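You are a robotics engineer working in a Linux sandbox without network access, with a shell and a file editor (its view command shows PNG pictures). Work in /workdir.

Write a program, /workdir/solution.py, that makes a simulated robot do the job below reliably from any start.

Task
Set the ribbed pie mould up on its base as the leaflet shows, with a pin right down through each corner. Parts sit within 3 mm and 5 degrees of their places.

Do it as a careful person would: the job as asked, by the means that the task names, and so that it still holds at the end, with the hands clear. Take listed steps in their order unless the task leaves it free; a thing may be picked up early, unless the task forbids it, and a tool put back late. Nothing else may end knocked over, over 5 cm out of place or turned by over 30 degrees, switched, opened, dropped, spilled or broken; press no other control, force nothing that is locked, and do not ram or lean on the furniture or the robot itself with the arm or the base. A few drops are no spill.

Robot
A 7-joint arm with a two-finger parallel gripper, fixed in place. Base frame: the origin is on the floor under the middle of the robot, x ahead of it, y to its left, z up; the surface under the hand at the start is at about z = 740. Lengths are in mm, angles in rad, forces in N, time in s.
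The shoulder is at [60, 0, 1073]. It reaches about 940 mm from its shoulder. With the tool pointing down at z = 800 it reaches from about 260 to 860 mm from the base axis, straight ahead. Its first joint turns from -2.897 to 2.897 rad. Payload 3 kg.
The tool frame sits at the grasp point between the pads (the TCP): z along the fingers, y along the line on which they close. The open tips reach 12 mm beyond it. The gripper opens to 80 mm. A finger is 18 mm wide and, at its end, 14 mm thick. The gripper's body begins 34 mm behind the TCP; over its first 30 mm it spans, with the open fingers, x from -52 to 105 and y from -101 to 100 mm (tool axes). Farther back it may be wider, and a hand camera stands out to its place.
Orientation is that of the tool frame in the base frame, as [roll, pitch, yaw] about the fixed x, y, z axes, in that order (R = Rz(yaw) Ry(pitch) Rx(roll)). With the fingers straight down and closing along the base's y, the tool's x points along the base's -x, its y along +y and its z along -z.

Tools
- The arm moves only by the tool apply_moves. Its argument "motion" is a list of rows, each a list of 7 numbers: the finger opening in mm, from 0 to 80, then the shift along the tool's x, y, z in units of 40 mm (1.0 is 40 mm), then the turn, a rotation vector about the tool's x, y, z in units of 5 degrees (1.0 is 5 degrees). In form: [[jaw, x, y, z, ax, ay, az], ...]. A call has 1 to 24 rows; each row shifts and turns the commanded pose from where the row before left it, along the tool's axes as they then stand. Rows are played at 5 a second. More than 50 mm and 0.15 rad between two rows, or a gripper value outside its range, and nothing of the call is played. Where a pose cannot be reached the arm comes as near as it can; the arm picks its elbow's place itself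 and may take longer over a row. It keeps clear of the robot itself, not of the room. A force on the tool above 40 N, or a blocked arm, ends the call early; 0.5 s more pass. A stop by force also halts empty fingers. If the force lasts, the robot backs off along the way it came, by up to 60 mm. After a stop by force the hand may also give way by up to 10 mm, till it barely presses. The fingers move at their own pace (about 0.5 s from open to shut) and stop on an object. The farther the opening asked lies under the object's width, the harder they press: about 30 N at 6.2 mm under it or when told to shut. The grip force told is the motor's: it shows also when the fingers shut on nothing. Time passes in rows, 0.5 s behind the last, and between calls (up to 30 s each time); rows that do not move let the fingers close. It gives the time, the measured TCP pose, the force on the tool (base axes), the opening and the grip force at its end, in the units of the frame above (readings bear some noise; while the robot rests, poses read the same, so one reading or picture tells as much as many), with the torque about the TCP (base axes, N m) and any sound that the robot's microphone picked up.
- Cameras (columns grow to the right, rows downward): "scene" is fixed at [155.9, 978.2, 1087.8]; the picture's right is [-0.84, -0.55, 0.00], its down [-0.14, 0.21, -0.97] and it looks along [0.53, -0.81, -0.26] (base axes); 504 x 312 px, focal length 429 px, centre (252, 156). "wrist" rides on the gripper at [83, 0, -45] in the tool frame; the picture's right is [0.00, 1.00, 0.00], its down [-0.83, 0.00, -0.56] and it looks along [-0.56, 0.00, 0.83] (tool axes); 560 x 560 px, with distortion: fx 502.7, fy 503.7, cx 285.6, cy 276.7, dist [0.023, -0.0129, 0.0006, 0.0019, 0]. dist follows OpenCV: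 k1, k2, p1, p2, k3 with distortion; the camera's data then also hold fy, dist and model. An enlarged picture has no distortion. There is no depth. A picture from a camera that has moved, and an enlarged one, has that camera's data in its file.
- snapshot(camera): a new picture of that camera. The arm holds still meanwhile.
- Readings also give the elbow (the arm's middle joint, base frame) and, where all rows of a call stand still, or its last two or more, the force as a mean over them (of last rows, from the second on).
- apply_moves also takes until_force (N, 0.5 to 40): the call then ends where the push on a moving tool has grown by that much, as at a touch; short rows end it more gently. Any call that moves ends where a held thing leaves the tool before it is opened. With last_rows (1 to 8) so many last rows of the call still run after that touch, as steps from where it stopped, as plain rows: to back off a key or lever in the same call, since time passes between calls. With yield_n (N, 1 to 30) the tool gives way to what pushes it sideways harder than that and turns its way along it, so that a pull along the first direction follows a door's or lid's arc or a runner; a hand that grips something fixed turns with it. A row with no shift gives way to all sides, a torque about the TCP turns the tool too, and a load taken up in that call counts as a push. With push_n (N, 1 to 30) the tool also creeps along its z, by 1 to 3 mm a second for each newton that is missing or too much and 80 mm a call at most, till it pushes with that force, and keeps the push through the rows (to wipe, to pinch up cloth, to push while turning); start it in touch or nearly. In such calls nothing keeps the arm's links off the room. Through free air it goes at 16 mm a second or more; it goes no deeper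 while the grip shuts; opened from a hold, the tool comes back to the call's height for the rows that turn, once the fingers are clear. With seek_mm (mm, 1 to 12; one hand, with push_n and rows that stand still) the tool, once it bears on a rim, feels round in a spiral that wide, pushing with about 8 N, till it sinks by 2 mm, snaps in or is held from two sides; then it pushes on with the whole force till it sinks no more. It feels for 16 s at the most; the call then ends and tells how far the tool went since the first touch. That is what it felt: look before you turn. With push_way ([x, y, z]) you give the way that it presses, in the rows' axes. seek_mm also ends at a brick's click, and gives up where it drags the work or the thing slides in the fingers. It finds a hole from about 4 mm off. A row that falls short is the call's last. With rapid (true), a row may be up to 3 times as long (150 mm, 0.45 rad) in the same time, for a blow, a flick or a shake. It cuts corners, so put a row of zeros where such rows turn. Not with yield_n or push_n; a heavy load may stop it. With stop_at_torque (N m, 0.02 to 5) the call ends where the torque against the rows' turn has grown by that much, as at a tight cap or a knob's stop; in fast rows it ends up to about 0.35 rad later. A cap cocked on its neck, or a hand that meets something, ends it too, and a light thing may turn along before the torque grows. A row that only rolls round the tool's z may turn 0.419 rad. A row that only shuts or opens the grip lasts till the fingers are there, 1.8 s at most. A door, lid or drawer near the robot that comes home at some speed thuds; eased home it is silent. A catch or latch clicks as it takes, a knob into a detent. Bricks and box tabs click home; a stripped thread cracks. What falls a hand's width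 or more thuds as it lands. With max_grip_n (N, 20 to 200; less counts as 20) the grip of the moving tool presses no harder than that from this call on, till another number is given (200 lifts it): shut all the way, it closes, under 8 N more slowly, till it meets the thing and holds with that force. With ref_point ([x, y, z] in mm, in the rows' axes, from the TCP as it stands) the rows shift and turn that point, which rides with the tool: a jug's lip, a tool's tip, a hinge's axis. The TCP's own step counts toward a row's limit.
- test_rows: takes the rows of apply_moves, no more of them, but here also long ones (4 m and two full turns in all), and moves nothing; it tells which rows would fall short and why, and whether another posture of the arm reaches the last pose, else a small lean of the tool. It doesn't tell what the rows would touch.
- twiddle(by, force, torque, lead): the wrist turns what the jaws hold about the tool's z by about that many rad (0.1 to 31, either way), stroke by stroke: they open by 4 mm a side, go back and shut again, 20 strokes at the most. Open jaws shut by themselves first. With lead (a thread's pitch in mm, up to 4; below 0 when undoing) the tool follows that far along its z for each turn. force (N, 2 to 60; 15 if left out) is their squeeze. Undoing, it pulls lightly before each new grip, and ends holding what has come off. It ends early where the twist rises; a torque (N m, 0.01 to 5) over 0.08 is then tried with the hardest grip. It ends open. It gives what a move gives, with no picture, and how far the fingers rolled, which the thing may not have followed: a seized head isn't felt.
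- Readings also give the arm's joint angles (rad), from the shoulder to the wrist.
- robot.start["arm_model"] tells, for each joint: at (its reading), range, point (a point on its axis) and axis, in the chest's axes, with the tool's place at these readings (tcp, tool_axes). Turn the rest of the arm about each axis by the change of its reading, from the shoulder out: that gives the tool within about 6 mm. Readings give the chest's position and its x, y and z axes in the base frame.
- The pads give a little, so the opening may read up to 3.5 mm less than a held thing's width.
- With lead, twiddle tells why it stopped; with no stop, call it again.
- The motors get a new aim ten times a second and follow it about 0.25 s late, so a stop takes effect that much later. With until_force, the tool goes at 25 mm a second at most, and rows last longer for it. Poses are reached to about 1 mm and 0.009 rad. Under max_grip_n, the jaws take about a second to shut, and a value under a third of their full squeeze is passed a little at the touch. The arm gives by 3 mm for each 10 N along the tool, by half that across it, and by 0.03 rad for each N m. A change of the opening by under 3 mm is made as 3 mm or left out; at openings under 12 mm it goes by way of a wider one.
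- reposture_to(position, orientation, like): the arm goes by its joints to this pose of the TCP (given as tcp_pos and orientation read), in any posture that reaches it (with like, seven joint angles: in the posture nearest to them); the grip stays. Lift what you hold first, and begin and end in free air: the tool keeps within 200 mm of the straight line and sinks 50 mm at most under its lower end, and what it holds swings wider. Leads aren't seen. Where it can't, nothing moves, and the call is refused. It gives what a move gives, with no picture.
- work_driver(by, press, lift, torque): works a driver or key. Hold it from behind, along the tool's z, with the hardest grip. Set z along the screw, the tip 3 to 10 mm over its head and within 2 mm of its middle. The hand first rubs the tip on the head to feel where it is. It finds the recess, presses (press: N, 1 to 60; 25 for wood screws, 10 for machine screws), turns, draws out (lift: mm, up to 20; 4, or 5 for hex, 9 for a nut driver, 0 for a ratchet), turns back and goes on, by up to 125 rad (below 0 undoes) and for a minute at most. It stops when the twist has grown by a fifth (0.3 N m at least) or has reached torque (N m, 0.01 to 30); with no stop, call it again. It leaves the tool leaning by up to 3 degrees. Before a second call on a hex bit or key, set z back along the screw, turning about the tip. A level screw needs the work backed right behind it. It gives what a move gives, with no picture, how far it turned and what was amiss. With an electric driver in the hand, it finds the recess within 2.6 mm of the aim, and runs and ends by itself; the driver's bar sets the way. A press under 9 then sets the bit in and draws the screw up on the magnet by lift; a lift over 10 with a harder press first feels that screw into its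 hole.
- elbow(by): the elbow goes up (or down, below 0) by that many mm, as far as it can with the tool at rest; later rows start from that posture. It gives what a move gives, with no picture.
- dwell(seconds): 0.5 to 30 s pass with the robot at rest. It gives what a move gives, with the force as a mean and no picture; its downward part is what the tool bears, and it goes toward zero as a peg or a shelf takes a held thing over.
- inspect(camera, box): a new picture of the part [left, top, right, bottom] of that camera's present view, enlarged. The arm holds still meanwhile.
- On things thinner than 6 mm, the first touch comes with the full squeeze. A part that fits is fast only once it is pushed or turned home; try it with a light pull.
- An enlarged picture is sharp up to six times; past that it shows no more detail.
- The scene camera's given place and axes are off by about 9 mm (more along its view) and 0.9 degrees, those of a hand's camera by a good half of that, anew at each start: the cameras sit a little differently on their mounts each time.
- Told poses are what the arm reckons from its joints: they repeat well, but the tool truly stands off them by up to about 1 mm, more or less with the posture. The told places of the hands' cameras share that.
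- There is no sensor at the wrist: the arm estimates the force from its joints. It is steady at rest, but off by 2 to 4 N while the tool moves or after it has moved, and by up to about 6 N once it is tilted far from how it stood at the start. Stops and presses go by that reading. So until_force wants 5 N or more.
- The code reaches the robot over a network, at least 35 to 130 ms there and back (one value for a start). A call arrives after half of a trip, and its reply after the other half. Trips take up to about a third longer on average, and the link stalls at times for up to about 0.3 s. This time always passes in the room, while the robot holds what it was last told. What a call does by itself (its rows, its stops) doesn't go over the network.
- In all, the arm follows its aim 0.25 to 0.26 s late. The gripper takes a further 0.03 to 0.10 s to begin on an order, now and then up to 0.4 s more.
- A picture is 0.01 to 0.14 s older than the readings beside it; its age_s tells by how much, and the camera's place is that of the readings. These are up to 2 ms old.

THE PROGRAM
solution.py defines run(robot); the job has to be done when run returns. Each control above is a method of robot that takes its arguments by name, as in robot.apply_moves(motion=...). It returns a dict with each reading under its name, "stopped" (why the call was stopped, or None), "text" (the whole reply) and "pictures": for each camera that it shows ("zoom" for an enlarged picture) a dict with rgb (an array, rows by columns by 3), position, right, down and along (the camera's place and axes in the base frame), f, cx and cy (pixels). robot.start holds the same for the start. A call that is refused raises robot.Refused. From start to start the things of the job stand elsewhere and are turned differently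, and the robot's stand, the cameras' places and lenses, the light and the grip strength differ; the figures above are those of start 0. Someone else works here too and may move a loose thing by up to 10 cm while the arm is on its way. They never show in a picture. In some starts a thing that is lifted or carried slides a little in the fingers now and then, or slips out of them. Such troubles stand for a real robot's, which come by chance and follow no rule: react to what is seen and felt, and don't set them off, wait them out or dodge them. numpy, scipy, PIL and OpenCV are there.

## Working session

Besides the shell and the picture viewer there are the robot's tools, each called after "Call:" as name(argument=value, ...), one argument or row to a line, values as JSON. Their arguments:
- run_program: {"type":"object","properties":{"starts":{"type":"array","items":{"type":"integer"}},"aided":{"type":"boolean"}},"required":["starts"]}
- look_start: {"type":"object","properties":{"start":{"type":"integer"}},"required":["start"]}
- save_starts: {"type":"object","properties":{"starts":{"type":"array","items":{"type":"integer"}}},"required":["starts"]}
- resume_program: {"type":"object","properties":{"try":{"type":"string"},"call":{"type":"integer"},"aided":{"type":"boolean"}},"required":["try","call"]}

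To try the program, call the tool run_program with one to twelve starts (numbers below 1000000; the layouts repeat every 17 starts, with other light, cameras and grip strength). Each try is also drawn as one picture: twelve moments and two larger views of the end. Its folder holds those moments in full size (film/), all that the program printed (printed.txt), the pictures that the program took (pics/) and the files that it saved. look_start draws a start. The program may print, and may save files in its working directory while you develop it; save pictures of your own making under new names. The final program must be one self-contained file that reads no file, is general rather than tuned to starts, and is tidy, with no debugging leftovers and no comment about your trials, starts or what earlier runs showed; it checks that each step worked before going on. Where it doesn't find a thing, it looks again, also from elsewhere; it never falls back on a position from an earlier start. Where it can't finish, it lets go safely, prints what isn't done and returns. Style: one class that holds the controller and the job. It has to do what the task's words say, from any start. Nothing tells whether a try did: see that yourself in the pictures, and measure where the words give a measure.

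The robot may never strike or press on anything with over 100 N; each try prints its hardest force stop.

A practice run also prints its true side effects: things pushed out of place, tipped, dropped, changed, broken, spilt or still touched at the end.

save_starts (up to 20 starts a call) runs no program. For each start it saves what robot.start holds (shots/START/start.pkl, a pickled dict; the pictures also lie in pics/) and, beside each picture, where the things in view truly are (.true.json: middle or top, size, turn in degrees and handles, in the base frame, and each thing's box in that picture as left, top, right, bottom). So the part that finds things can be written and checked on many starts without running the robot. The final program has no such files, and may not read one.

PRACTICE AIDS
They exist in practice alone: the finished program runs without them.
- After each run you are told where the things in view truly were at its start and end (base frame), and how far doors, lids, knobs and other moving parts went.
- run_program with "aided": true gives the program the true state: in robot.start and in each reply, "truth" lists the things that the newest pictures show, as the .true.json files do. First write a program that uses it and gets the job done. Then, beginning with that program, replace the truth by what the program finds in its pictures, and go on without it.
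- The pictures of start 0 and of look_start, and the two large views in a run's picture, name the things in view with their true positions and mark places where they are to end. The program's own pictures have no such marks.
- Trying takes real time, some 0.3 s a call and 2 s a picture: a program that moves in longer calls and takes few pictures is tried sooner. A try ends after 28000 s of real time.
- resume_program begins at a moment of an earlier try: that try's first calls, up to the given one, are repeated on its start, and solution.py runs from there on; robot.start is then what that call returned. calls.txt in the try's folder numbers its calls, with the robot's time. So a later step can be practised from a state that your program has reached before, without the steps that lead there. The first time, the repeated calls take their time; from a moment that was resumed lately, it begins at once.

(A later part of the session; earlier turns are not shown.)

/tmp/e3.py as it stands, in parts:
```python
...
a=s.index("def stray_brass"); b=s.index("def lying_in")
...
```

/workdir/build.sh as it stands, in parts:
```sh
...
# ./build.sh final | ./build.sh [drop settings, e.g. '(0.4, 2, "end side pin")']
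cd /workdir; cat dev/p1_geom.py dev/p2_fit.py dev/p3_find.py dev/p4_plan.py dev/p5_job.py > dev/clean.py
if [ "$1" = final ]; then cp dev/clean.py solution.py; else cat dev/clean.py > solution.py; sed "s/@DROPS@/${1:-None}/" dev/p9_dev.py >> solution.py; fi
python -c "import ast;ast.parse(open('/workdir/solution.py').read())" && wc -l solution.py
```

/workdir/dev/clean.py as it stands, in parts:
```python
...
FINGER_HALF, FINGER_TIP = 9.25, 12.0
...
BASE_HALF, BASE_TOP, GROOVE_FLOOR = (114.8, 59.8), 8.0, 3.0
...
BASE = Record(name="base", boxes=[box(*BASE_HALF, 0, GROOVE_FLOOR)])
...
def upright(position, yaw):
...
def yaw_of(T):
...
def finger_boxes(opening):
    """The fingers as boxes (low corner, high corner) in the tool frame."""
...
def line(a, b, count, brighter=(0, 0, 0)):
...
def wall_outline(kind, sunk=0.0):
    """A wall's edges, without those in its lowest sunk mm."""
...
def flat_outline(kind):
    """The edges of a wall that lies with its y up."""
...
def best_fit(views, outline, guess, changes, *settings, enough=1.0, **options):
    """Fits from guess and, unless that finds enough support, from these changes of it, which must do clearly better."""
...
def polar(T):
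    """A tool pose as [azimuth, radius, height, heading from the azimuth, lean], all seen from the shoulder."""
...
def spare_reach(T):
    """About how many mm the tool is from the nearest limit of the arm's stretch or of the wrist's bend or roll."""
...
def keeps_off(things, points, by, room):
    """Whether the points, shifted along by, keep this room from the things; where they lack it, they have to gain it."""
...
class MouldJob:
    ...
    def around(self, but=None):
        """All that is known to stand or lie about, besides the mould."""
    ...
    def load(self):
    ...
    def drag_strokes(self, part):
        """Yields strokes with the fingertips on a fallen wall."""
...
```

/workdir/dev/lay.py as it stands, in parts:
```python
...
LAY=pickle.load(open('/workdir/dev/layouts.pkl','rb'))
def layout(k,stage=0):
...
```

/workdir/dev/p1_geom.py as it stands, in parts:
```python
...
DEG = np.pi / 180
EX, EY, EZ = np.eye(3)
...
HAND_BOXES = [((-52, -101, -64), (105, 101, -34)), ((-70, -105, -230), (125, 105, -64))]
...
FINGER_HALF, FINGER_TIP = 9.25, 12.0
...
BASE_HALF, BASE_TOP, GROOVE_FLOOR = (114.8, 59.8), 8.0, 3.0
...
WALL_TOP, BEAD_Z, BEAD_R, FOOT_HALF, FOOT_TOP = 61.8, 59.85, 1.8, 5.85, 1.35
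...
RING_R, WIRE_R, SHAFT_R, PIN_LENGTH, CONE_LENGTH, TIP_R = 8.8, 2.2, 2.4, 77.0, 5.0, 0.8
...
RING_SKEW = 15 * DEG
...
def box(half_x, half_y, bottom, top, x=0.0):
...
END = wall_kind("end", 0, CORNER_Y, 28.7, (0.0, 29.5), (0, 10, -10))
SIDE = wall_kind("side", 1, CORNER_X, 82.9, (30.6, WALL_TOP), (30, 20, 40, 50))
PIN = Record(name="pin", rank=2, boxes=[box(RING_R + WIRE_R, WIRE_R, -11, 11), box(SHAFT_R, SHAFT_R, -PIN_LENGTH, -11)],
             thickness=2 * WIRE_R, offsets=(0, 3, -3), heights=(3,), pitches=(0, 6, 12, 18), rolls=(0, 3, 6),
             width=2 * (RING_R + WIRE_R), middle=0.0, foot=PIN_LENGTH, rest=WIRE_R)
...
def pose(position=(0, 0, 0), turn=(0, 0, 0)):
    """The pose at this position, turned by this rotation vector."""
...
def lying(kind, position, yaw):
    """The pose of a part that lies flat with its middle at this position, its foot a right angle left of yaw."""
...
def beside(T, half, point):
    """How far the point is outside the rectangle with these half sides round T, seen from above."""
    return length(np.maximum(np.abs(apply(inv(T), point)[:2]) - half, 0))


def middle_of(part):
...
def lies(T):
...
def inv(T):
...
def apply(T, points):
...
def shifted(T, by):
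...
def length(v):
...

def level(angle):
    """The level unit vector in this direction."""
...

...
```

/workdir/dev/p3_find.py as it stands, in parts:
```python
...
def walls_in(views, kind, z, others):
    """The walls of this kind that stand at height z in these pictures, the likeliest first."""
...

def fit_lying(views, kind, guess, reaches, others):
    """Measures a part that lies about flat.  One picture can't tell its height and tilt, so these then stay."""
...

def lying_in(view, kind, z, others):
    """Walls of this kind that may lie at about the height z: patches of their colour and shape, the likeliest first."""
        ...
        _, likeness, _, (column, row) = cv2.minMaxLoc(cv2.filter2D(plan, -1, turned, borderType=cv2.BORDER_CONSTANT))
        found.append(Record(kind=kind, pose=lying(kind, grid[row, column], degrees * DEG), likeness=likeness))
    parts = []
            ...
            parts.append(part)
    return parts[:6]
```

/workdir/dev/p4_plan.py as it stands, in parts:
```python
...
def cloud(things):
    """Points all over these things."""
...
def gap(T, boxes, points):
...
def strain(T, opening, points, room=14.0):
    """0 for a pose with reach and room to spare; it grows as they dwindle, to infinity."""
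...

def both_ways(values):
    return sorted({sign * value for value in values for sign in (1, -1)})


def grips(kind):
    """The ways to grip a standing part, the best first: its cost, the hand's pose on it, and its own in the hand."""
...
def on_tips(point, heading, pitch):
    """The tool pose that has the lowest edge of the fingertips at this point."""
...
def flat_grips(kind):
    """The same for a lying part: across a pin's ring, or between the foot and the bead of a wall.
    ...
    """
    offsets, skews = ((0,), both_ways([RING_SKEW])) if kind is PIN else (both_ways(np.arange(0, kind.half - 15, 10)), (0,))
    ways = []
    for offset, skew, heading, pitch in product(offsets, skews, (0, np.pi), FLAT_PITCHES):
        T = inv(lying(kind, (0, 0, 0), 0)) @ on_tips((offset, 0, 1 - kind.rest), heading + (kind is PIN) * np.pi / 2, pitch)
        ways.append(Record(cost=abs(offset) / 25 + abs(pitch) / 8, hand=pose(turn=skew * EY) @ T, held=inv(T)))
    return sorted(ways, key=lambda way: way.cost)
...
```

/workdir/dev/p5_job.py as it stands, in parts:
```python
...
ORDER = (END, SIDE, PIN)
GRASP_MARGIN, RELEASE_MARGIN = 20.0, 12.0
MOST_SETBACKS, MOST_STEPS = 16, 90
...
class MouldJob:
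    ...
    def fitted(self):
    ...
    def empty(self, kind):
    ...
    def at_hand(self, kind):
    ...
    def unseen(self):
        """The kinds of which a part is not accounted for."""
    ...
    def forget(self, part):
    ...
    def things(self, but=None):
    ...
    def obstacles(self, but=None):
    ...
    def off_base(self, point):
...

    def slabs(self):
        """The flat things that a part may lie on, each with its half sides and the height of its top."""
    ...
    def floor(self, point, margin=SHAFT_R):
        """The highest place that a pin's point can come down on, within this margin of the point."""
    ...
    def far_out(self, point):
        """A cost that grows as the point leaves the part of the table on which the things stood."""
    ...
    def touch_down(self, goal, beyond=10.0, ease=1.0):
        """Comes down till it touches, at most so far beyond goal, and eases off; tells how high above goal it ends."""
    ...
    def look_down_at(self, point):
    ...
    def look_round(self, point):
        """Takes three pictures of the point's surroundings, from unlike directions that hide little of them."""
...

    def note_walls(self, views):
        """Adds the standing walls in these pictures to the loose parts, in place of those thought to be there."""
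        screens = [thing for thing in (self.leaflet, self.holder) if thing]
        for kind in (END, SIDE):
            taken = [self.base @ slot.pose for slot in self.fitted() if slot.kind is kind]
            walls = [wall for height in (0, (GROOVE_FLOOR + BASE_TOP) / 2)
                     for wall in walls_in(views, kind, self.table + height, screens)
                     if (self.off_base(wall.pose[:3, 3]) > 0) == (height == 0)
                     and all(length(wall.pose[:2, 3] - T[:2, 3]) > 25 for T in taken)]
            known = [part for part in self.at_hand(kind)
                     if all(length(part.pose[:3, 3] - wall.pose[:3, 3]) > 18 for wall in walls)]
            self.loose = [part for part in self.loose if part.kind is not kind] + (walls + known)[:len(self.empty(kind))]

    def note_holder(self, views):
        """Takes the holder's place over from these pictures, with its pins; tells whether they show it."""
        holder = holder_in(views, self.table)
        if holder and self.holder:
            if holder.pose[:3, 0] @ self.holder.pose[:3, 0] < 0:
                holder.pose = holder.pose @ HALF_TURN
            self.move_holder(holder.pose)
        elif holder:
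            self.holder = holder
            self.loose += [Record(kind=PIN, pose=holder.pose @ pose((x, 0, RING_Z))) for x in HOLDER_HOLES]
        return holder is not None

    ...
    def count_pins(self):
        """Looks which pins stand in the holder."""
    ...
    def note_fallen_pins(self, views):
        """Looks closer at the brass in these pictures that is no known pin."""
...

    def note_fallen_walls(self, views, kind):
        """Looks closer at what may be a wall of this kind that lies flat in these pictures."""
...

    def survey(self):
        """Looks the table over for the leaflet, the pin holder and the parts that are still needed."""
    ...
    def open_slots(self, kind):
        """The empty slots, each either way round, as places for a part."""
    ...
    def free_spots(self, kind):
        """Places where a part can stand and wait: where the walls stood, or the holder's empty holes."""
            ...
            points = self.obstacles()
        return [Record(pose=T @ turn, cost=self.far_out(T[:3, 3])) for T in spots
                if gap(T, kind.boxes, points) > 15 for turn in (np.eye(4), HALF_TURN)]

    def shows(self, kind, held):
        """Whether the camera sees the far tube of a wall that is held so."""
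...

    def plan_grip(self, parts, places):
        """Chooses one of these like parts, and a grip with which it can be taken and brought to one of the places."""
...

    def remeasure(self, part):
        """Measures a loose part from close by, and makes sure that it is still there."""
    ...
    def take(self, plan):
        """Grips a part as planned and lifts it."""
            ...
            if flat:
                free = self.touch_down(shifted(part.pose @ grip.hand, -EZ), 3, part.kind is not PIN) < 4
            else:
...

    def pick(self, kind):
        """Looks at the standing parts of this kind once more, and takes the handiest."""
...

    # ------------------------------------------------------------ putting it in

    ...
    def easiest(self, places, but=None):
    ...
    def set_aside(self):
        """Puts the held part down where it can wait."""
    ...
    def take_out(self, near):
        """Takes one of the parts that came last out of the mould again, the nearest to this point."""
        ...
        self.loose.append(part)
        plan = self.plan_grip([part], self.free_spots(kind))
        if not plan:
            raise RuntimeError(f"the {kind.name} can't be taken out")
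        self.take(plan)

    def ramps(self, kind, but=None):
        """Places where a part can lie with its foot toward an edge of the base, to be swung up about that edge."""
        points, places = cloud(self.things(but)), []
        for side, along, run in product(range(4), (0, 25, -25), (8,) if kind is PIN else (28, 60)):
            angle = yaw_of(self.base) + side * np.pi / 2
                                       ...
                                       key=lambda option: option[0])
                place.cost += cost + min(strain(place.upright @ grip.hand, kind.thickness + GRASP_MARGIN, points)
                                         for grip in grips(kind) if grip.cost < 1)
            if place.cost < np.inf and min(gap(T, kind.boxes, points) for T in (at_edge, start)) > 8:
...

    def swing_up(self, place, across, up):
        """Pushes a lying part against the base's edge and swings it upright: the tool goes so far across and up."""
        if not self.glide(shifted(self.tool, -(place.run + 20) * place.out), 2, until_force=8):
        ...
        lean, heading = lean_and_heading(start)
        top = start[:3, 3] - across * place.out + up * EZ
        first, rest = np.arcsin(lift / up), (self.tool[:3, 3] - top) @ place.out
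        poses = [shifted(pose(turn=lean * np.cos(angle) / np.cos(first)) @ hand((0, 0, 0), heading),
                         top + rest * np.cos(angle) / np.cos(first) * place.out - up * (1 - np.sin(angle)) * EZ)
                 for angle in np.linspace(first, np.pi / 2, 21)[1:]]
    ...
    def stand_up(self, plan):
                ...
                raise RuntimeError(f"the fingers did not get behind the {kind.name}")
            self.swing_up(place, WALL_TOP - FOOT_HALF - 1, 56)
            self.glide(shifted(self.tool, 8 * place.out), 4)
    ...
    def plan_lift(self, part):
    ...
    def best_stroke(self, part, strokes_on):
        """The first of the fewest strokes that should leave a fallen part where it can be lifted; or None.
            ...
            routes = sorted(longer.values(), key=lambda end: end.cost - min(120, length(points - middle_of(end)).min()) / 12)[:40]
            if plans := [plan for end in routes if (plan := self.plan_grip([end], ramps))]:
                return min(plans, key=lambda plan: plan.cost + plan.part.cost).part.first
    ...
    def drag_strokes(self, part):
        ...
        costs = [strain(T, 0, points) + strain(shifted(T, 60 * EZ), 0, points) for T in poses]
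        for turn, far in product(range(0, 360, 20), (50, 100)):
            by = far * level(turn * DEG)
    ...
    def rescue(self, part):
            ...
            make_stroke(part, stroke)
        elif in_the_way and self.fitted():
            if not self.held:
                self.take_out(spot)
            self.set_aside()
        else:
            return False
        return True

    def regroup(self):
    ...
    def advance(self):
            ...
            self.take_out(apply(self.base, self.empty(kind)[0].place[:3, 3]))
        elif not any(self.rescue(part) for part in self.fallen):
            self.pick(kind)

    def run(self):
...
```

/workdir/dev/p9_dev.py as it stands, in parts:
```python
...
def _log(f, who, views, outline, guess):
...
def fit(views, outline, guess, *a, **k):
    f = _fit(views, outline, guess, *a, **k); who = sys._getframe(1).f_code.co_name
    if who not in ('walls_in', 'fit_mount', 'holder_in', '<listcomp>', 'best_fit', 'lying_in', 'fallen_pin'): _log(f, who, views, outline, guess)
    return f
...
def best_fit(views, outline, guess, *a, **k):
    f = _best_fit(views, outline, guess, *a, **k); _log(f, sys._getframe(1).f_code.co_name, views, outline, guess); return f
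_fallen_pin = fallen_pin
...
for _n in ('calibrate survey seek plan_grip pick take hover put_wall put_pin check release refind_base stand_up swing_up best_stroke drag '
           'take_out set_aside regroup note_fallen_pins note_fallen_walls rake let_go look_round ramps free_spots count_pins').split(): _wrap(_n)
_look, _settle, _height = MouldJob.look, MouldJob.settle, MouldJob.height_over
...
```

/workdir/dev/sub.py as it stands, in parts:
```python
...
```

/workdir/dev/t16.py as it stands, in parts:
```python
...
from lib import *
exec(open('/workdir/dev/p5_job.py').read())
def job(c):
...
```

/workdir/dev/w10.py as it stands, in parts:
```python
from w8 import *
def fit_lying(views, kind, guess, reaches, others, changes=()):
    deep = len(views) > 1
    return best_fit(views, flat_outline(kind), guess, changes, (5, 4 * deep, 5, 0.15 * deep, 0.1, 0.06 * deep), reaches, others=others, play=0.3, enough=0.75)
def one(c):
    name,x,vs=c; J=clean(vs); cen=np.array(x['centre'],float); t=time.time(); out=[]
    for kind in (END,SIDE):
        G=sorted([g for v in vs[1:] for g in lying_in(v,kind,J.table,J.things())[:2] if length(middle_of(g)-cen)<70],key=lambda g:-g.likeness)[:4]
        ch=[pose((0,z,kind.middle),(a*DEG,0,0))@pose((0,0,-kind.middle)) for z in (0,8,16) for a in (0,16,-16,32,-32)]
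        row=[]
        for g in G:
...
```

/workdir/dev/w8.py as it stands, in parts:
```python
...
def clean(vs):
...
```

View /workdir/pics/a.png

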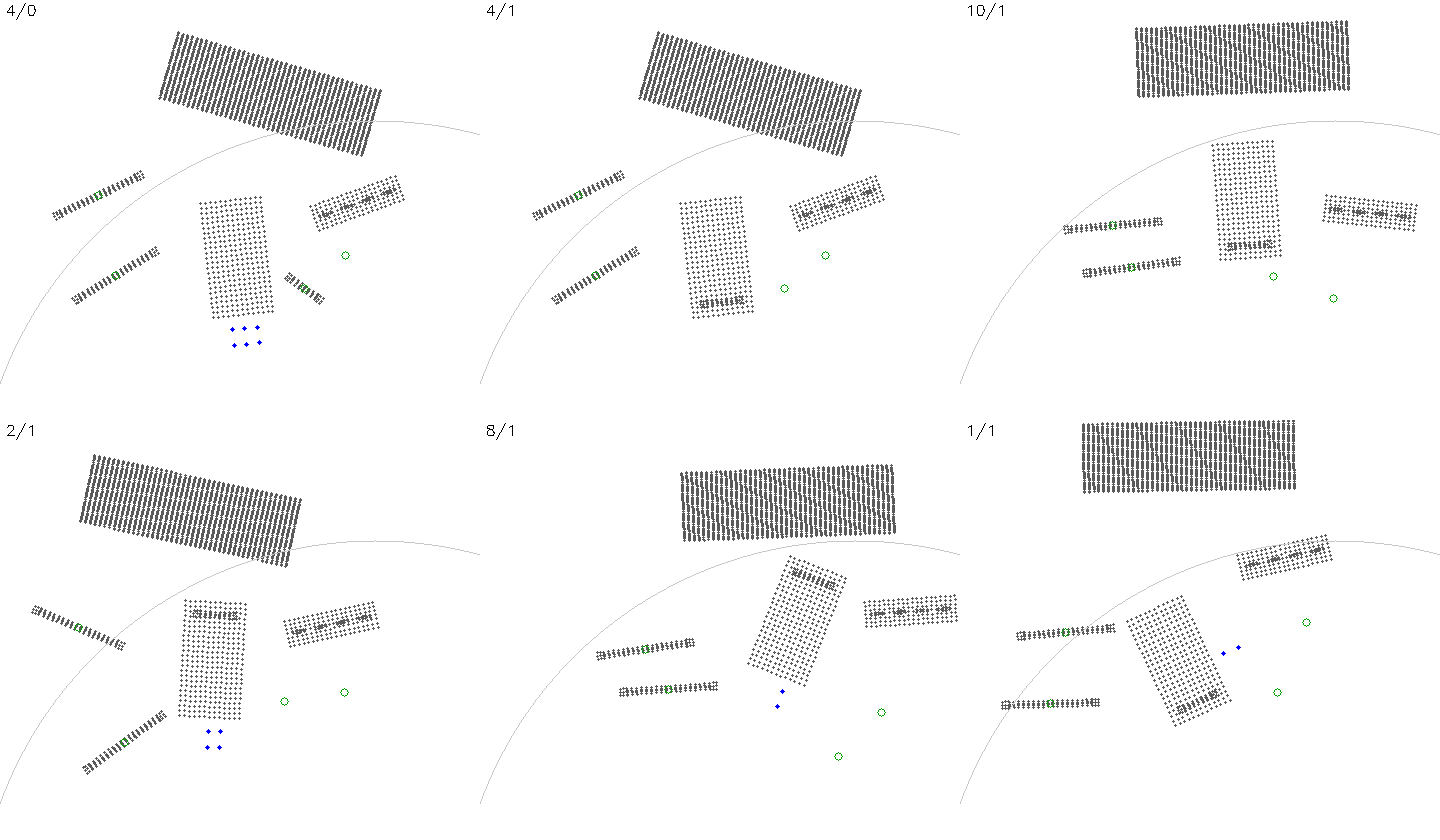

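```bash
cd /workdir && cp -r dev dev_bak5 && rm -f dev_bak5/*.pkl && cat > /tmp/e1.py <<'E'
exec(open('/workdir/dev/sub.py').read())
sub('p1_geom.py', [
("    return length(np.maximum(np.abs(apply(inv(T), point)[:2]) - half, 0))", "    return length(np.maximum(np.abs(apply(inv(T), point)[..., :2]) - half, 0))"),
])
between('p3_find.py', 'def fit_lying(', 'def lying_in(', '''def fit_lying(views, kind, guess, reaches, others, changes=()):
    """Measures a part that lies about flat.  One picture can't tell its height and tilt, so these then stay."""
    deep = len(views) > 1
    outline, paint = (pin_outline, brass) if kind is PIN else (flat_outline(kind), tone)
    return best_fit(views, outline, guess, changes, (5, 4 * deep, 5, 0.15 * deep, 0.1, 0.06 * deep), reaches, paint, others,
                    play=0.3, enough=0.65)


''')
sub('p3_find.py', [
("        found.append(Record(kind=kind, pose=lying(kind, grid[row, column], degrees * DEG), likeness=likeness))",
 "        found.append(Record(kind=kind, pose=lying(kind, grid[row, column], degrees * DEG), likeness=likeness, view=view))"),
("    return parts[:6]\n", '''    return parts[:4]


def fallen_wall(views, guesses, others):
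    """The wall that lies or leans at one of these guesses, from pictures of it from all round; or None."""
    fits = []
    for guess in guesses:
        middle = guess.kind.middle * EZ
        sight = apply(inv(guess.pose), guess.view.pose[:3, 3]) - middle
        changes = [pose(middle + higher * sight / sight[1], tilt * DEG * EX) @ pose(-middle)
                   for higher in (0, 8, 16) for tilt in both_ways((0, 16, 32))]
        fits.append((fit_lying(views, guess.kind, guess.pose, (8, 4, 2, 1, 0.8), others, changes), guess.kind))
    found, kind = max(fits, key=lambda pair: pair[0].support)
    return Record(kind=kind, pose=found.pose) if found.support > 0.58 else None
'''),
])
sub('p4_plan.py', [
("""        T = inv(lying(kind, (0, 0, 0), 0)) @ on_tips((offset, 0, 1 - kind.rest), heading + (kind is PIN) * np.pi / 2, pitch)
""", """        T = inv(lying(kind, (0, 0, 0), 0)) @ on_tips((offset, 0, -depth), heading + (kind is PIN) * np.pi / 2, pitch)
"""),
("""    offsets, skews = ((0,), both_ways([RING_SKEW])) if kind is PIN else (both_ways(np.arange(0, kind.half - 15, 10)), (0,))
    ways = []
""", """    offsets, skews = ((0,), both_ways([RING_SKEW])) if kind is PIN else (both_ways(np.arange(0, kind.half - 15, 10)), (0,))
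    ways, depth = [], min(kind.rest - 1, 4)
"""),
("""def both_ways(values):
    return sorted({sign * value for value in values for sign in (1, -1)})


""", ""),
])
sub('p1_geom.py', [
("def level(angle):", '''def both_ways(values):
    return sorted({sign * value for value in values for sign in (1, -1)})


def level(angle):'''),
])
sub('p5_job.py', [
("GRASP_MARGIN, RELEASE_MARGIN = 20.0, 12.0", "GRASP_MARGIN, TIGHT_MARGIN, RELEASE_MARGIN = 20.0, 9.0, 12.0"),
('''    def slabs(self):''', '''    def base_gap(self, part):
        """How far the middle line of a standing part's foot is from the base."""
        return self.off_base(apply(part.pose, line(-part.kind.half * EX, part.kind.half * EX, 12)[:, 0])).min()

    def slabs(self):'''),
])
sub('p1_geom.py', [
('PIN = Record(name="pin", rank=2, boxes=[box(RING_R + WIRE_R, WIRE_R, -11, 11), box(SHAFT_R, SHAFT_R, -PIN_LENGTH, -11)],',
 'PIN = Record(name="pin", rank=2, half=0.0,\n             boxes=[box(RING_R + WIRE_R, WIRE_R, -11, 11), box(SHAFT_R, SHAFT_R, -PIN_LENGTH, -11)],'),
])
between('p5_job.py', '    def note_walls(self, views):', '    def note_holder(', '''    def note_walls(self, views):
        """Adds the standing walls in these pictures to the loose parts, in place of those thought to be there."""
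        screens = [thing for thing in (self.leaflet, self.holder) if thing]
        for kind in (END, SIDE):
            taken = [self.base @ slot.pose for slot in self.fitted() if slot.kind is kind]
            walls = [wall for height in (0, BASE_TOP) for wall in walls_in(views, kind, self.table + height, screens)
                     if (self.off_base(wall.pose[:3, 3]) > 0) == (height == 0)
                     and all(length(wall.pose[:2, 3] - T[:2, 3]) > 25 for T in taken)]
            walls = [wall for wall in walls if self.base_gap(wall) > 0 or self.measure_askew(wall)]
            known = [part for part in self.at_hand(kind)
                     if all(length(part.pose[:3, 3] - wall.pose[:3, 3]) > 18 for wall in walls)]
            self.loose = [part for part in self.loose if part.kind is not kind] + (walls + known)[:len(self.empty(kind))]

    def measure_askew(self, wall):
        """Measures a wall that stands on the base, and so may be tilted, from all round; tells whether it is there."""
        changes = [pose(higher * EZ, pitch * DEG * EY) for higher in (-6, 0, 6) for pitch in (-4, 0, 4)]
        changes += [pose(BEAD_Z * EZ, lean * DEG * EX) @ pose(-BEAD_Z * EZ) for lean in both_ways((8, 16, 24))]
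        others = [thing for thing in self.things() if length(thing.pose[:3, 3] - wall.pose[:3, 3]) > 18]
        found = best_fit(self.look_round(middle_of(wall)), wall_outline(wall.kind), wall.pose, changes,
                         (4, 4, 4, 0.06, 0.05, 0.03), (5, 3, 1.5, 0.8, 0.5), others=others)
        wall.pose = found.pose
        return found.support > 0.45

''')
between('p5_job.py', '    def note_fallen_walls(', '    def survey(', '''    def note_fallen_walls(self, views):
        """Looks closer at what may be a wall that lies flat in these pictures."""
        def guesses_in(views):
            found = [part for view in views for kind in (END, SIDE) for part in lying_in(view, kind, self.table, self.things())]
            return sorted(found, key=lambda part: -part.likeness)

        guesses, visited = guesses_in(views), []
        for guess in guesses[:12]:
            spot = middle_of(guess)
            if (guess.kind in self.unseen() and len(visited) < 3 and all(length(spot - other) > 50 for other in visited)
                    and fit_lying([guess.view], guess.kind, guess.pose, (6, 3, 1.5, 1), self.things()).support > 0.4):
                visited.append(spot)
                close = self.look_round(spot)
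                near = [[part for part in parts if part.kind is kind and length(middle_of(part) - spot) < 70][:2]
                        for parts in (guesses, guesses_in(close)) for kind in (END, SIDE)]
                wall = fallen_wall(close, sum(near, []), self.things())
                if wall and all(length(middle_of(wall) - middle_of(other)) > 10 for other in self.fallen):
                    self.fallen = sorted(self.fallen + [wall], key=lambda part: -middle_of(part)[2])

    def note_all(self, views):
        self.note_holder(views)
        self.note_walls(views)
        if END in self.unseen() or SIDE in self.unseen():
            self.note_fallen_walls(views)
        if PIN in self.unseen():
            self.note_fallen_pins(views)

''')
between('p5_job.py', '    def plan_grip(', '    def remeasure(', '''    def above_floor(self, T, opening):
        """Whether the fingertips can come down about as far as this pose has them."""
        tips = apply(T, list(product((-6, 6), both_ways([opening / 2, opening / 2 + 10]), [FINGER_TIP])))
        return all(tip[2] > self.floor(tip, 0.5)[2] - 2 for tip in tips)

    def plan_grip(self, parts, places, but=None):
        """Chooses one of these like parts, and a grip with which it can be taken and brought to one of the places."""
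        kind, flat = parts[0].kind, lies(parts[0].pose)
        width = kind.width if flat or any(part is parts[0] for part in self.fallen) else kind.thickness
        clouds = [(part, self.obstacles(but or part), cloud([part])) for part in parts]
        best, least = None, np.inf
        for grip in flat_grips(kind) if flat else grips(kind):
            if grip.cost < least and (flat or kind is PIN or self.shows(kind, grip.held)):
                for (part, points, own), margin in product(clouds, (GRASP_MARGIN, TIGHT_MARGIN)):
                    T, opening = part.pose @ grip.hand, min(80.0, width + margin)
                    total = grip.cost + (GRASP_MARGIN - margin) / 2 + strain(T, opening, points)
                    if total < least and gap(T, HAND_BOXES, own) > 5 and self.above_floor(T, opening):
                        total += sum(strain(shifted(T, by * EZ), opening, points) for by in (45, 90))
                        total += easiest(places, grip.held, width + RELEASE_MARGIN, points)[0]
                        if total < least:
                            best, least = Record(part=part, grip=grip, width=width, opening=opening, cost=total), total
        return best

''')
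sub('p5_job.py', [
("free = self.touch_down(shifted(part.pose @ grip.hand, -EZ), 3, part.kind is not PIN) < 4", "free = self.touch_down(part.pose @ grip.hand, 4, 0.5 * (part.kind is not PIN)) < 3"),
("if plans := [plan for end in routes if (plan := self.plan_grip([end], ramps))]:", "if plans := [plan for end in routes if (plan := self.plan_grip([end], ramps, part))]:"),
("for turn, far in product(range(0, 360, 20), (50, 100)):", "for turn, far in product(range(0, 360, 20), (50, 100, 160)):"),
("""                place.cost += cost + min(strain(place.upright @ grip.hand, kind.thickness + GRASP_MARGIN, points)
                                         for grip in grips(kind) if grip.cost < 1)""",
"""                place.cost += cost + min(strain(place.upright @ grip.hand, kind.thickness + TIGHT_MARGIN, points)
                                         for grip in firm_grips)"""),
("""        points, places = cloud(self.things(but)), []
""", """        points, places, firm_grips = cloud(self.things(but)), [], [grip for grip in grips(kind) if grip.cost < 1]
"""),
("""    def swing_up(self, place, across, up):
        \"\"\"Pushes a lying part against the base's edge and swings it upright: the tool goes so far across and up.\"\"\"""",
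"""    def swing_up(self, place, across, up, highest=np.inf):
        \"\"\"Pushes a lying part against the base's edge and swings it upright: the tool's arc goes so far across and up.\"\"\""""),
("""        top = start[:3, 3] - across * place.out + up * EZ
        first, rest = np.arcsin(lift / up), (self.tool[:3, 3] - top) @ place.out
""", """        hinge = start[:3, 3] - across * place.out
        first, rest = np.arcsin(lift / up), (self.tool[:3, 3] - hinge) @ place.out
"""),
("top + rest * np.cos(angle) / np.cos(first) * place.out - up * (1 - np.sin(angle)) * EZ)", "hinge + rest * np.cos(angle) / np.cos(first) * place.out + min(up * np.sin(angle), highest) * EZ)"),
("self.swing_up(place, WALL_TOP - FOOT_HALF - 1, 56)", "self.swing_up(place, 52, 57, 46)"),
])
E
python /tmp/e1.py && cd dev && python lay.py
```

```text
0 4 True ['8:1/1.0', '12:0/1.0', '10:0/1.0', '10:0/1.0']
1 4 True ['7:6/1.0', '2:2/0.8', '12:2/1.0', '12:3/1.0']
2 4 True ['4:9/0.5', '4:9/0.5', '4:11/0.5', '4:11/0.5']
3 4 True ['8:5/1.0', '12:0/1.0', '10:0/1.0', '10:0/1.0']
4 4 True ['6:10/0.5', '0:inf/0.0', '4:14/0.6', '2:15/0.6']
5 4 True ['15:4/1.0', '13:4/1.0', '12:4/1.0', '12:4/1.0']
6 4 True ['13:4/1.0', '6:10/1.0', '12:4/1.0', '12:5/1.0']
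7 4 True ['5:5/1.0', '5:5/1.0', '12:1/1.0', '12:1/1.0']
8 4 True ['3:1/0.8', '2:1/0.5', '4:1/0.5', '4:1/0.5']
9 4 True ['12:7/1.0', '12:7/1.0', '12:7/1.0', '12:7/1.0']
10 4 True ['6:4/1.0', '0:inf/0.0', '6:7/1.0', '6:9/1.0']
11 4 True ['12:2/1.0', '8:1/1.0', '16:1/1.0', '12:3/1.0']
12 4 True ['6:8/0.5', '12:0/1.0', '10:0/1.0', '10:0/1.0']
13 4 True ['5:2/1.0', '8:0/1.0', '10:0/1.0', '10:0/1.0']
14 4 True ['14:1/1.0', '10:2/1.0', '18:1/1.0', '18:1/1.0']
```

```bash
cd /workdir/dev && cat > w12.py <<'E'
from lay import *
for k,st in ((4,1),(10,1)):
    J,w=layout(k,st); points=cloud(J.things())
    for side in range(4):
        angle=yaw_of(J.base)+side*np.pi/2; out=level(angle); edge=J.base[:3,3]+BASE_HALF[side%2]*out
        way=[(WALL_TOP+28+8,0),(WALL_TOP,0),(45,40),(7,56)]
        for h in (angle,angle+np.pi):
            P=[on_tips(edge+(r+FINGER_HALF)*out+z*EZ,h,0) for r,z in way]
            print(k,side,rr(edge,0),'head',rr(polar(P[0])[3]/DEG,0),'reach',rr([spare_reach(T) for T in P],0),'gap',rr([gap(T,HAND_BOXES+finger_boxes(0),points) for T in P],0))
        U=upright(edge+FOOT_HALF*out,angle+np.pi/2); print('   grip',rr(min(strain(U@g.hand,3.6+9,points) for g in grips(END) if g.cost<1)))
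E
python w12.py
```

```text
4 0 [699.0, 289.0, 740.0] head -16.0 reach [-10.0, 24.0, 46.0, 83.0] gap [0.0, 23.0, 55.0, 67.0]
4 0 [699.0, 289.0, 740.0] head 164.0 reach [-10.0, 24.0, 46.0, 83.0] gap [0.0, 0.0, 11.0, 48.0]
   grip 0.0
4 1 [578.0, 336.0, 740.0] head 55.0 reach [120.0, 139.0, 155.0, 175.0] gap [0.0, 0.0, 21.0, 37.0]
4 1 [578.0, 336.0, 740.0] head -125.0 reach [-19.0, -14.0, -12.0, -6.0] gap [0.0, 0.0, 24.0, 37.0]
   grip 0.0
4 2 [471.0, 263.0, 740.0] head 147.0 reach [92.0, 111.0, 109.0, 104.0] gap [12.0, 0.0, 21.0, 29.0]
4 2 [471.0, 263.0, 740.0] head -33.0 reach [92.0, 121.0, 125.0, 155.0] gap [61.0, 27.0, 33.0, 29.0]
   grip inf
4 3 [592.0, 217.0, 740.0] head -95.0 reach [40.0, 33.0, 29.0, 22.0] gap [0.0, 0.0, 8.0, 37.0]
4 3 [592.0, 217.0, 740.0] head 85.0 reach [177.0, 179.0, 194.0, 203.0] gap [0.0, 0.0, 0.0, 8.0]
   grip 0.0
10 0 [814.0, 185.0, 739.0] head -9.0 reach [-87.0, -52.0, -30.0, 9.0] gap [0.0, 0.0, 27.0, 68.0]
10 0 [814.0, 185.0, 739.0] head 171.0 reach [-87.0, -52.0, -30.0, 9.0] gap [0.0, 0.0, 0.0, 19.0]
   grip 0.0
10 1 [695.0, 236.0, 739.0] head 65.0 reach [78.0, 92.0, 104.0, 118.0] gap [0.0, 0.0, 21.0, 37.0]
10 1 [695.0, 236.0, 739.0] head -115.0 reach [1.0, 6.0, 9.0, 15.0] gap [0.0, 0.0, 24.0, 37.0]
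   grip 0.0
10 2 [585.0, 168.0, 739.0] head 163.0 reach [84.0, 82.0, 81.0, 78.0] gap [12.0, 0.0, 21.0, 29.0]
10 2 [585.0, 168.0, 739.0] head -17.0 reach [137.0, 150.0, 172.0, 191.0] gap [52.0, 27.0, 33.0, 29.0]
   grip inf
10 3 [703.0, 117.0, 739.0] head -87.0 reach [56.0, 50.0, 47.0, 40.0] gap [0.0, 0.0, 0.0, 37.0]
10 3 [703.0, 117.0, 739.0] head 93.0 reach [141.0, 142.0, 148.0, 148.0] gap [0.0, 0.0, 0.0, 8.0]
   grip 4.73
```

```bash
cd /workdir && cat > /tmp/e2.py <<'E'
exec(open('/workdir/dev/sub.py').read())
sub('p5_job.py', [("for grip in grips(kind) if grip.cost < 1]", "for grip in grips(kind) if grip.cost < 2]"),
("""        return [Record(pose=T @ turn, cost=self.far_out(T[:3, 3])) for T in spots
                if gap(T, kind.boxes, points) > 15 for turn in (np.eye(4), HALF_TURN)]""",
"""        return [Record(pose=T @ turn, cost=self.far_out(T[:3, 3]) + max(0, 120 - room) / 20) for T in spots
                if (room := gap(T, kind.boxes, points)) > 15 for turn in (np.eye(4), HALF_TURN)]"""),
("""        plan = self.plan_grip([part], self.free_spots(kind))
        if not plan:
            raise RuntimeError(f"the {kind.name} can't be taken out")
        self.take(plan)
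""", """        self.take_one(kind, [part], self.free_spots(kind))

    def clear_away(self, wall):
        \"\"\"Moves a standing wall to where it is less in the way.\"\"\"
        self.review(wall)
        walls = [part for part in self.at_hand(wall.kind) if length(part.pose[:3, 3] - wall.pose[:3, 3]) < 30]
        self.take_one(wall.kind, walls, self.free_spots(wall.kind))
        self.set_aside()

    def make_room(self, spot):
        \"\"\"Sets the standing wall aside that is nearest to the spot, or what holds it; tells whether one was near.\"\"\"
        distance, wall = min(((gap(thing.pose, thing.kind.boxes, [spot]), thing) for thing in self.things()
                              if thing.kind in (END, SIDE) and not lies(thing.pose)),
                             key=lambda option: option[0], default=(np.inf, None))
        if distance > 130:
            return False
        if self.held:
            self.set_aside()
        elif any(wall is part for part in self.loose):
            self.clear_away(wall)
        else:
            self.take_out(spot)
            self.set_aside()
        return True
"""),
("""        elif in_the_way and self.fitted():
            if not self.held:
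                self.take_out(spot)
            self.set_aside()
        else:
            return False
        return True
""", """        elif part.kind is PIN:
            return in_the_way and self.make_room(spot)
        else:
            return self.make_room(spot if self.ramps(part.kind, but=part) else self.base[:3, 3])
        return True
"""),
("""        elif not any(self.rescue(part) for part in self.fallen):
            self.pick(kind)
""", """        elif strays := [part for part in self.loose if part.kind is not PIN and self.base_gap(part) < 15
                        and (part.kind is not kind or any(other.kind is not PIN for other in self.fallen))]:
            self.clear_away(strays[0])
        elif not any(self.rescue(part) for part in self.fallen):
            self.pick(kind)
"""),
])
between('p5_job.py', '    def pick(self, kind):', '    # ------------------------------------------------------------ putting it in', '''    def take_one(self, kind, parts, places):
        plan = parts and self.plan_grip(parts, places)
        if not plan:
            raise RuntimeError(f"the {kind.name} is {'out of reach' if parts else 'not where it was'}")
        self.take(plan)

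    def review(self, wall):
        """Looks at a standing wall and its surroundings once more."""
        view = self.look_down_at(wall.pose[:3, 3] + 40 * EZ)
        self.forget(wall)
        self.note_holder([view])
        self.note_walls([view])

    def pick(self, kind):
        """Takes the handiest of the standing parts of this kind, but first any that stands at the base."""
        def choice():
            return [part for part in self.at_hand(kind) if self.base_gap(part) < 15] or self.at_hand(kind)

        if not self.at_hand(kind):
            self.fallen, self.lifts = [], []
            raise RuntimeError(f"no {kind.name} was found that can be taken")
        if kind is PIN:
            self.count_pins()
        else:
            plan = self.plan_grip(choice(), self.open_slots(kind))
            self.review(plan.part if plan else choice()[0])
        self.take_one(kind, choice(), self.open_slots(kind))

''')
sub('p9_dev.py', [("'take_out set_aside regroup", "'clear_away make_room measure_askew take_out set_aside regroup"),
("'lying_in', 'fallen_pin'): _log", "'lying_in', 'fallen_pin'): _log"),
("    f = _best_fit(views, outline, guess, *a, **k); _log(f, sys._getframe(1).f_code.co_name, views, outline, guess); return f",
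 "    f = _best_fit(views, outline, guess, *a, **k); _log(f, sys._getframe(1).f_code.co_name, views, outline, guess); return f"),
])
E
python /tmp/e2.py && cd dev && python lay.py | tr '\n' ' ' && cat > w13.py <<'E'
from w8 import *
import lay
def one(c):
    name,x,vs=c; J=clean(vs); kind=KINDS[x['name'][6:]]; cen=np.array(x['centre'],float); t=time.time()
    k=int(name.split('/')[0])%17; J.homes=[T for n,T in lay.LAY[k]['things'] if n in('end','side')] if k in lay.LAY else [J.base]
    J.unseen=lambda: [END,SIDE]
    def rnd(p): return vs[1:] if length((p-cen)[:2])<70 else vs[:1]
    J.look_round=rnd
    J.note_walls(vs[:1]); J.note_fallen_walls(vs[:1]); out=[]
    for p in J.loose+J.fallen:
        if p.kind is PIN: continue
        if length(middle_of(p)-cen)>30: out.append(f"({p.kind.name} {rr(np.arccos(p.pose[2,2])/DEG,0)})"); continue
        s=f"{p.kind.name} d {rr(middle_of(p)-cen,0)} tilt {rr(np.arccos(p.pose[2,2])/DEG,0)}"
        if lies(p.pose):
            pl=J.plan_lift(p); s+=' LIFT %.0f'%pl.cost if pl else ' DRAG %s'%rr(b.by,0) if (b:=J.best_stroke(p,J.drag_strokes)) else ' NONE ramps %d'%len(J.ramps(p.kind,p))
        else: pl=J.plan_grip([p],J.free_spots(p.kind)); s+=' TAKE %.0f'%pl.cost if pl else ' NONE'
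        out.append(s)
    return f"{name} {kind.name} {x['tilt']}: "+' | '.join(out)+f' t {time.time()-t:.0f}'
if __name__=='__main__':
    with Pool(2) as P: print('\n'.join(P.map(one,[c for c in C if c[0] in sys.argv or len(sys.argv)==1])))
E
echo; time python w13.py
```

```text
0 4 True ['8:1/1.0', '12:0/1.0', '12:0/1.0', '12:0/1.0'] 1 4 True ['7:6/1.0', '8:2/1.0', '12:2/1.0', '14:3/1.0'] 2 4 True ['4:9/0.5', '4:9/0.5', '6:11/0.5', '6:11/0.5'] 3 4 True ['8:5/1.0', '12:0/1.0', '12:0/1.0', '12:0/1.0'] 4 4 True ['6:10/0.5', '6:16/0.5', '6:14/0.6', '6:15/0.6'] 5 4 True ['15:4/1.0', '13:4/1.0', '12:4/1.0', '18:4/1.0'] 6 4 True ['13:4/1.0', '12:7/1.0', '12:4/1.0', '12:5/1.0'] 7 4 True ['5:5/1.0', '11:3/1.0', '12:1/1.0', '12:1/1.0'] 8 4 True ['3:1/0.8', '2:1/0.5', '6:1/0.5', '6:1/0.5'] 9 4 True ['12:7/1.0', '12:7/1.0', '12:7/1.0', '12:7/1.0'] 10 4 True ['6:4/1.0', '6:8/1.0', '6:5/1.0', '8:8/1.0'] 11 4 True ['12:2/1.0', '14:1/1.0', '16:1/1.0', '16:3/1.0'] 12 4 True ['6:8/0.5', '12:0/1.0', '12:0/1.0', '12:0/1.0'] 13 4 True ['5:2/1.0', '8:0/1.0', '10:0/1.0', '10:0/1.0'] 14 4 True ['14:1/1.0', '16:2/1.0', '18:1/1.0', '24:1/1.0'] multiprocessing.pool.RemoteTraceback: 
"""
Traceback (most recent call last):
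  File "/workdir/dev/w13.py", line 16, in one
    else: pl=J.plan_grip([p],J.free_spots(p.kind)); s+=' TAKE %.0f'%pl.cost if pl else ' NONE'
             ~~~~~~~~~~~^^^^^^^^^^^^^^^^^^^^^^^^^^
  File "<string>", line 495, in plan_grip
  File "<string>", line 480, in shows
AttributeError: 'MouldJob' object has no attribute 'camera'
"""

The above exception was the direct cause of the following exception:

Traceback (most recent call last):
  File "/workdir/dev/w13.py", line 20, in <module>
    with Pool(2) as P: print('\n'.join(P.map(one,[c for c in C if c[0] in sys.argv or len(sys.argv)==1])))
                                       ~~~~~^^^^^^^^^^^^^^^^^^^^^^^^^^^^^^^^^^^^^^^^^^^^^^^^^^^^^^^^^^^^
AttributeError: 'MouldJob' object has no attribute 'camera'

real	2m10.088s
user	3m55.487s
sys	0m1.879s
```

```bash
cd /workdir/dev && sed -i 's/    J.unseen=lambda: \[END,SIDE\]/    J.unseen=lambda: [END,SIDE]; J.camera=inv(vs[0].tool)@vs[0].pose/' w13.py && time python w13.py
```

```text
17/37 end 107: end d [0.0, -0.0, -0.0] tilt 106.0 NONE ramps 18 t 14
18/37 side 90: side d [0.0, -0.0, 0.0] tilt 88.0 LIFT 6 | side d [7.0, 1.0, -12.0] tilt 118.0 NONE ramps 8 t 25
18/45 side 94: side d [-1.0, 0.0, -2.0] tilt 94.0 LIFT 1 t 12
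19/22 end 91: (end 0.0) | end d [1.0, 0.0, 1.0] tilt 90.0 NONE ramps 12 t 11
19/50 side 58: (end 2.0) | side d [1.0, 1.0, 1.0] tilt 59.0 NONE ramps 12 t 15
19/58 side 90: side d [0.0, 1.0, 2.0] tilt 88.0 LIFT 12 t 20
21/35 end 91: end d [-0.0, 0.0, 0.0] tilt 89.0 LIFT 1 t 9
21/43 side 4: side d [-0.0, 1.0, 0.0] tilt 3.0 TAKE 4 t 4
21/61 side 92: (side 90.0) t 8
30/135 side 90: (end 90.0) | side d [-0.0, 1.0, -1.0] tilt 89.0 NONE ramps 6 t 12
31/55 side 83: (side 0.0) | side d [1.0, 1.0, -0.0] tilt 84.0 LIFT 5 t 13
31/73 side 82:  t 25
34/51 side 94: side d [0.0, -1.0, 0.0] tilt 94.0 LIFT 1 t 15
35/44 side 4:  t 2
36/32 end 90: end d [0.0, 0.0, 0.0] tilt 88.0 NONE ramps 12 t 11
36/40 end 102: (end 90.0) | end d [-0.0, -0.0, -0.0] tilt 99.0 NONE ramps 12 t 12
36/58 side 95: side d [0.0, -1.0, 1.0] tilt 95.0 LIFT 1 | (end 90.0) t 13
36/66 side 90: side d [1.0, 1.0, 0.0] tilt 90.0 LIFT 9 | (side 90.0) | (end 90.0) t 14
38/52 side 5: side d [0.0, 1.0, 0.0] tilt 4.0 TAKE 4 t 6
38/60 side 90: side d [1.0, 1.0, -0.0] tilt 88.0 NONE ramps 12 t 22
40/36 side 90: side d [-1.0, -1.0, 0.0] tilt 90.0 LIFT 11 t 24
real	2m35.491s
user	4m46.005s
sys	0m1.642s
```

```bash
cd /workdir/dev && cat > w14.py <<'E'
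from w8 import *
import lay, os
from w3 import plan_im
def prep(c):
    name,x,vs=c; J=clean(vs); cen=np.array(x['centre'],float)
    k=int(name.split('/')[0])%17; J.homes=[T for n,T in lay.LAY[k]['things'] if n in('end','side')] if k in lay.LAY else [J.base]
    J.unseen=lambda: [END,SIDE]
    J.look_round=lambda p: vs[1:] if length((p-cen)[:2])<70 else vs[:1]
    J.note_walls(vs[:1]); J.note_fallen_walls(vs[:1])
    P=[p for p in J.fallen if length(middle_of(p)-cen)<5]
    return P and dict(name=name,base=J.base,slots=[s.pose for s in J.slots],homes=J.homes,camera=inv(vs[0].tool)@vs[0].pose,part=(P[0].kind.name,P[0].pose),things=[(t.kind.name,t.pose) for t in J.around(P[0]) if t.kind is not P[0].kind or length(middle_of(t)-cen)>30])
def state(c):
    J=job(c); J.camera=c['camera']; J.lifts=[]; th=[Record(kind=KINDS[k],pose=T) for k,T in c['things']]
    J.loose=[t for t in th if t.kind in (END,SIDE,PIN) and not lies(t.pose)]; J.fallen=[t for t in th if t.kind in (END,SIDE) and lies(t.pose)]
    p=Record(kind=KINDS[c['part'][0]],pose=c['part'][1]); J.fallen.append(p); return J,p
if __name__=='__main__':
    if not os.path.exists('wstates.pkl'):
        with Pool(2) as P: pickle.dump([s for s in P.map(prep,C) if s],open('wstates.pkl','wb'))
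    ims=[]
    for c in pickle.load(open('wstates.pkl','rb')):
        if c['name'] not in sys.argv: continue
        J,p=state(c); pts=J.obstacles(p); R=J.ramps(p.kind,p)
        G=flat_grips(p.kind); st=np.array([[strain(p.pose@g.hand,70.8,pts),J.above_floor(p.pose@g.hand,70.8),easiest(R,g.held,73.8,pts)[0]] for g in G])
        S=list(J.drag_strokes(p)); fences=J.things(but=p)+[Record(kind=BASE,pose=J.base)]
        ok=[s for s in S if all(keeps_off(fences,at,s.by,room) for at,room in s.moved)]
        print(c['name'],'grips',len(G),'free',np.isfinite(st[:,0]).sum(),'floor',st[:,1].sum(),'ramp',np.isfinite(st[:,2]).sum(),'strokes',len(S),'ok',len(ok),'in',sum(J.far_out(middle_of(Record(kind=p.kind,pose=s.end)))<3 for s in ok))
        ims.append(plan_im(J,p,c['name']))
    cv2.imwrite('/workdir/pics/a.png',np.vstack([np.hstack((ims+[ims[0]*0]*3)[i:i+4]) for i in range(0,len(ims),4)])[...,::-1])
E
time python w14.py 17/37 19/22 19/50 30/135 36/32 36/40 38/60
```

```text
17/37 grips 24 free 5 floor 0.0 ramp 24 strokes 54 ok 23 in 10
19/22 grips 24 free 0 floor 24.0 ramp 24 strokes 27 ok 23 in 12
19/50 grips 104 free 0 floor 0.0 ramp 104 strokes 48 ok 10 in 10
30/135 grips 104 free 0 floor 104.0 ramp 104 strokes 40 ok 20 in 20
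36/32 grips 24 free 5 floor 0.0 ramp 24 strokes 47 ok 9 in 9
36/40 grips 24 free 0 floor 0.0 ramp 24 strokes 11 ok 0 in 0
38/60 grips 104 free 0 floor 104.0 ramp 104 strokes 33 ok 28 in 27
real	2m42.856s
user	4m49.056s
sys	0m1.765s
```

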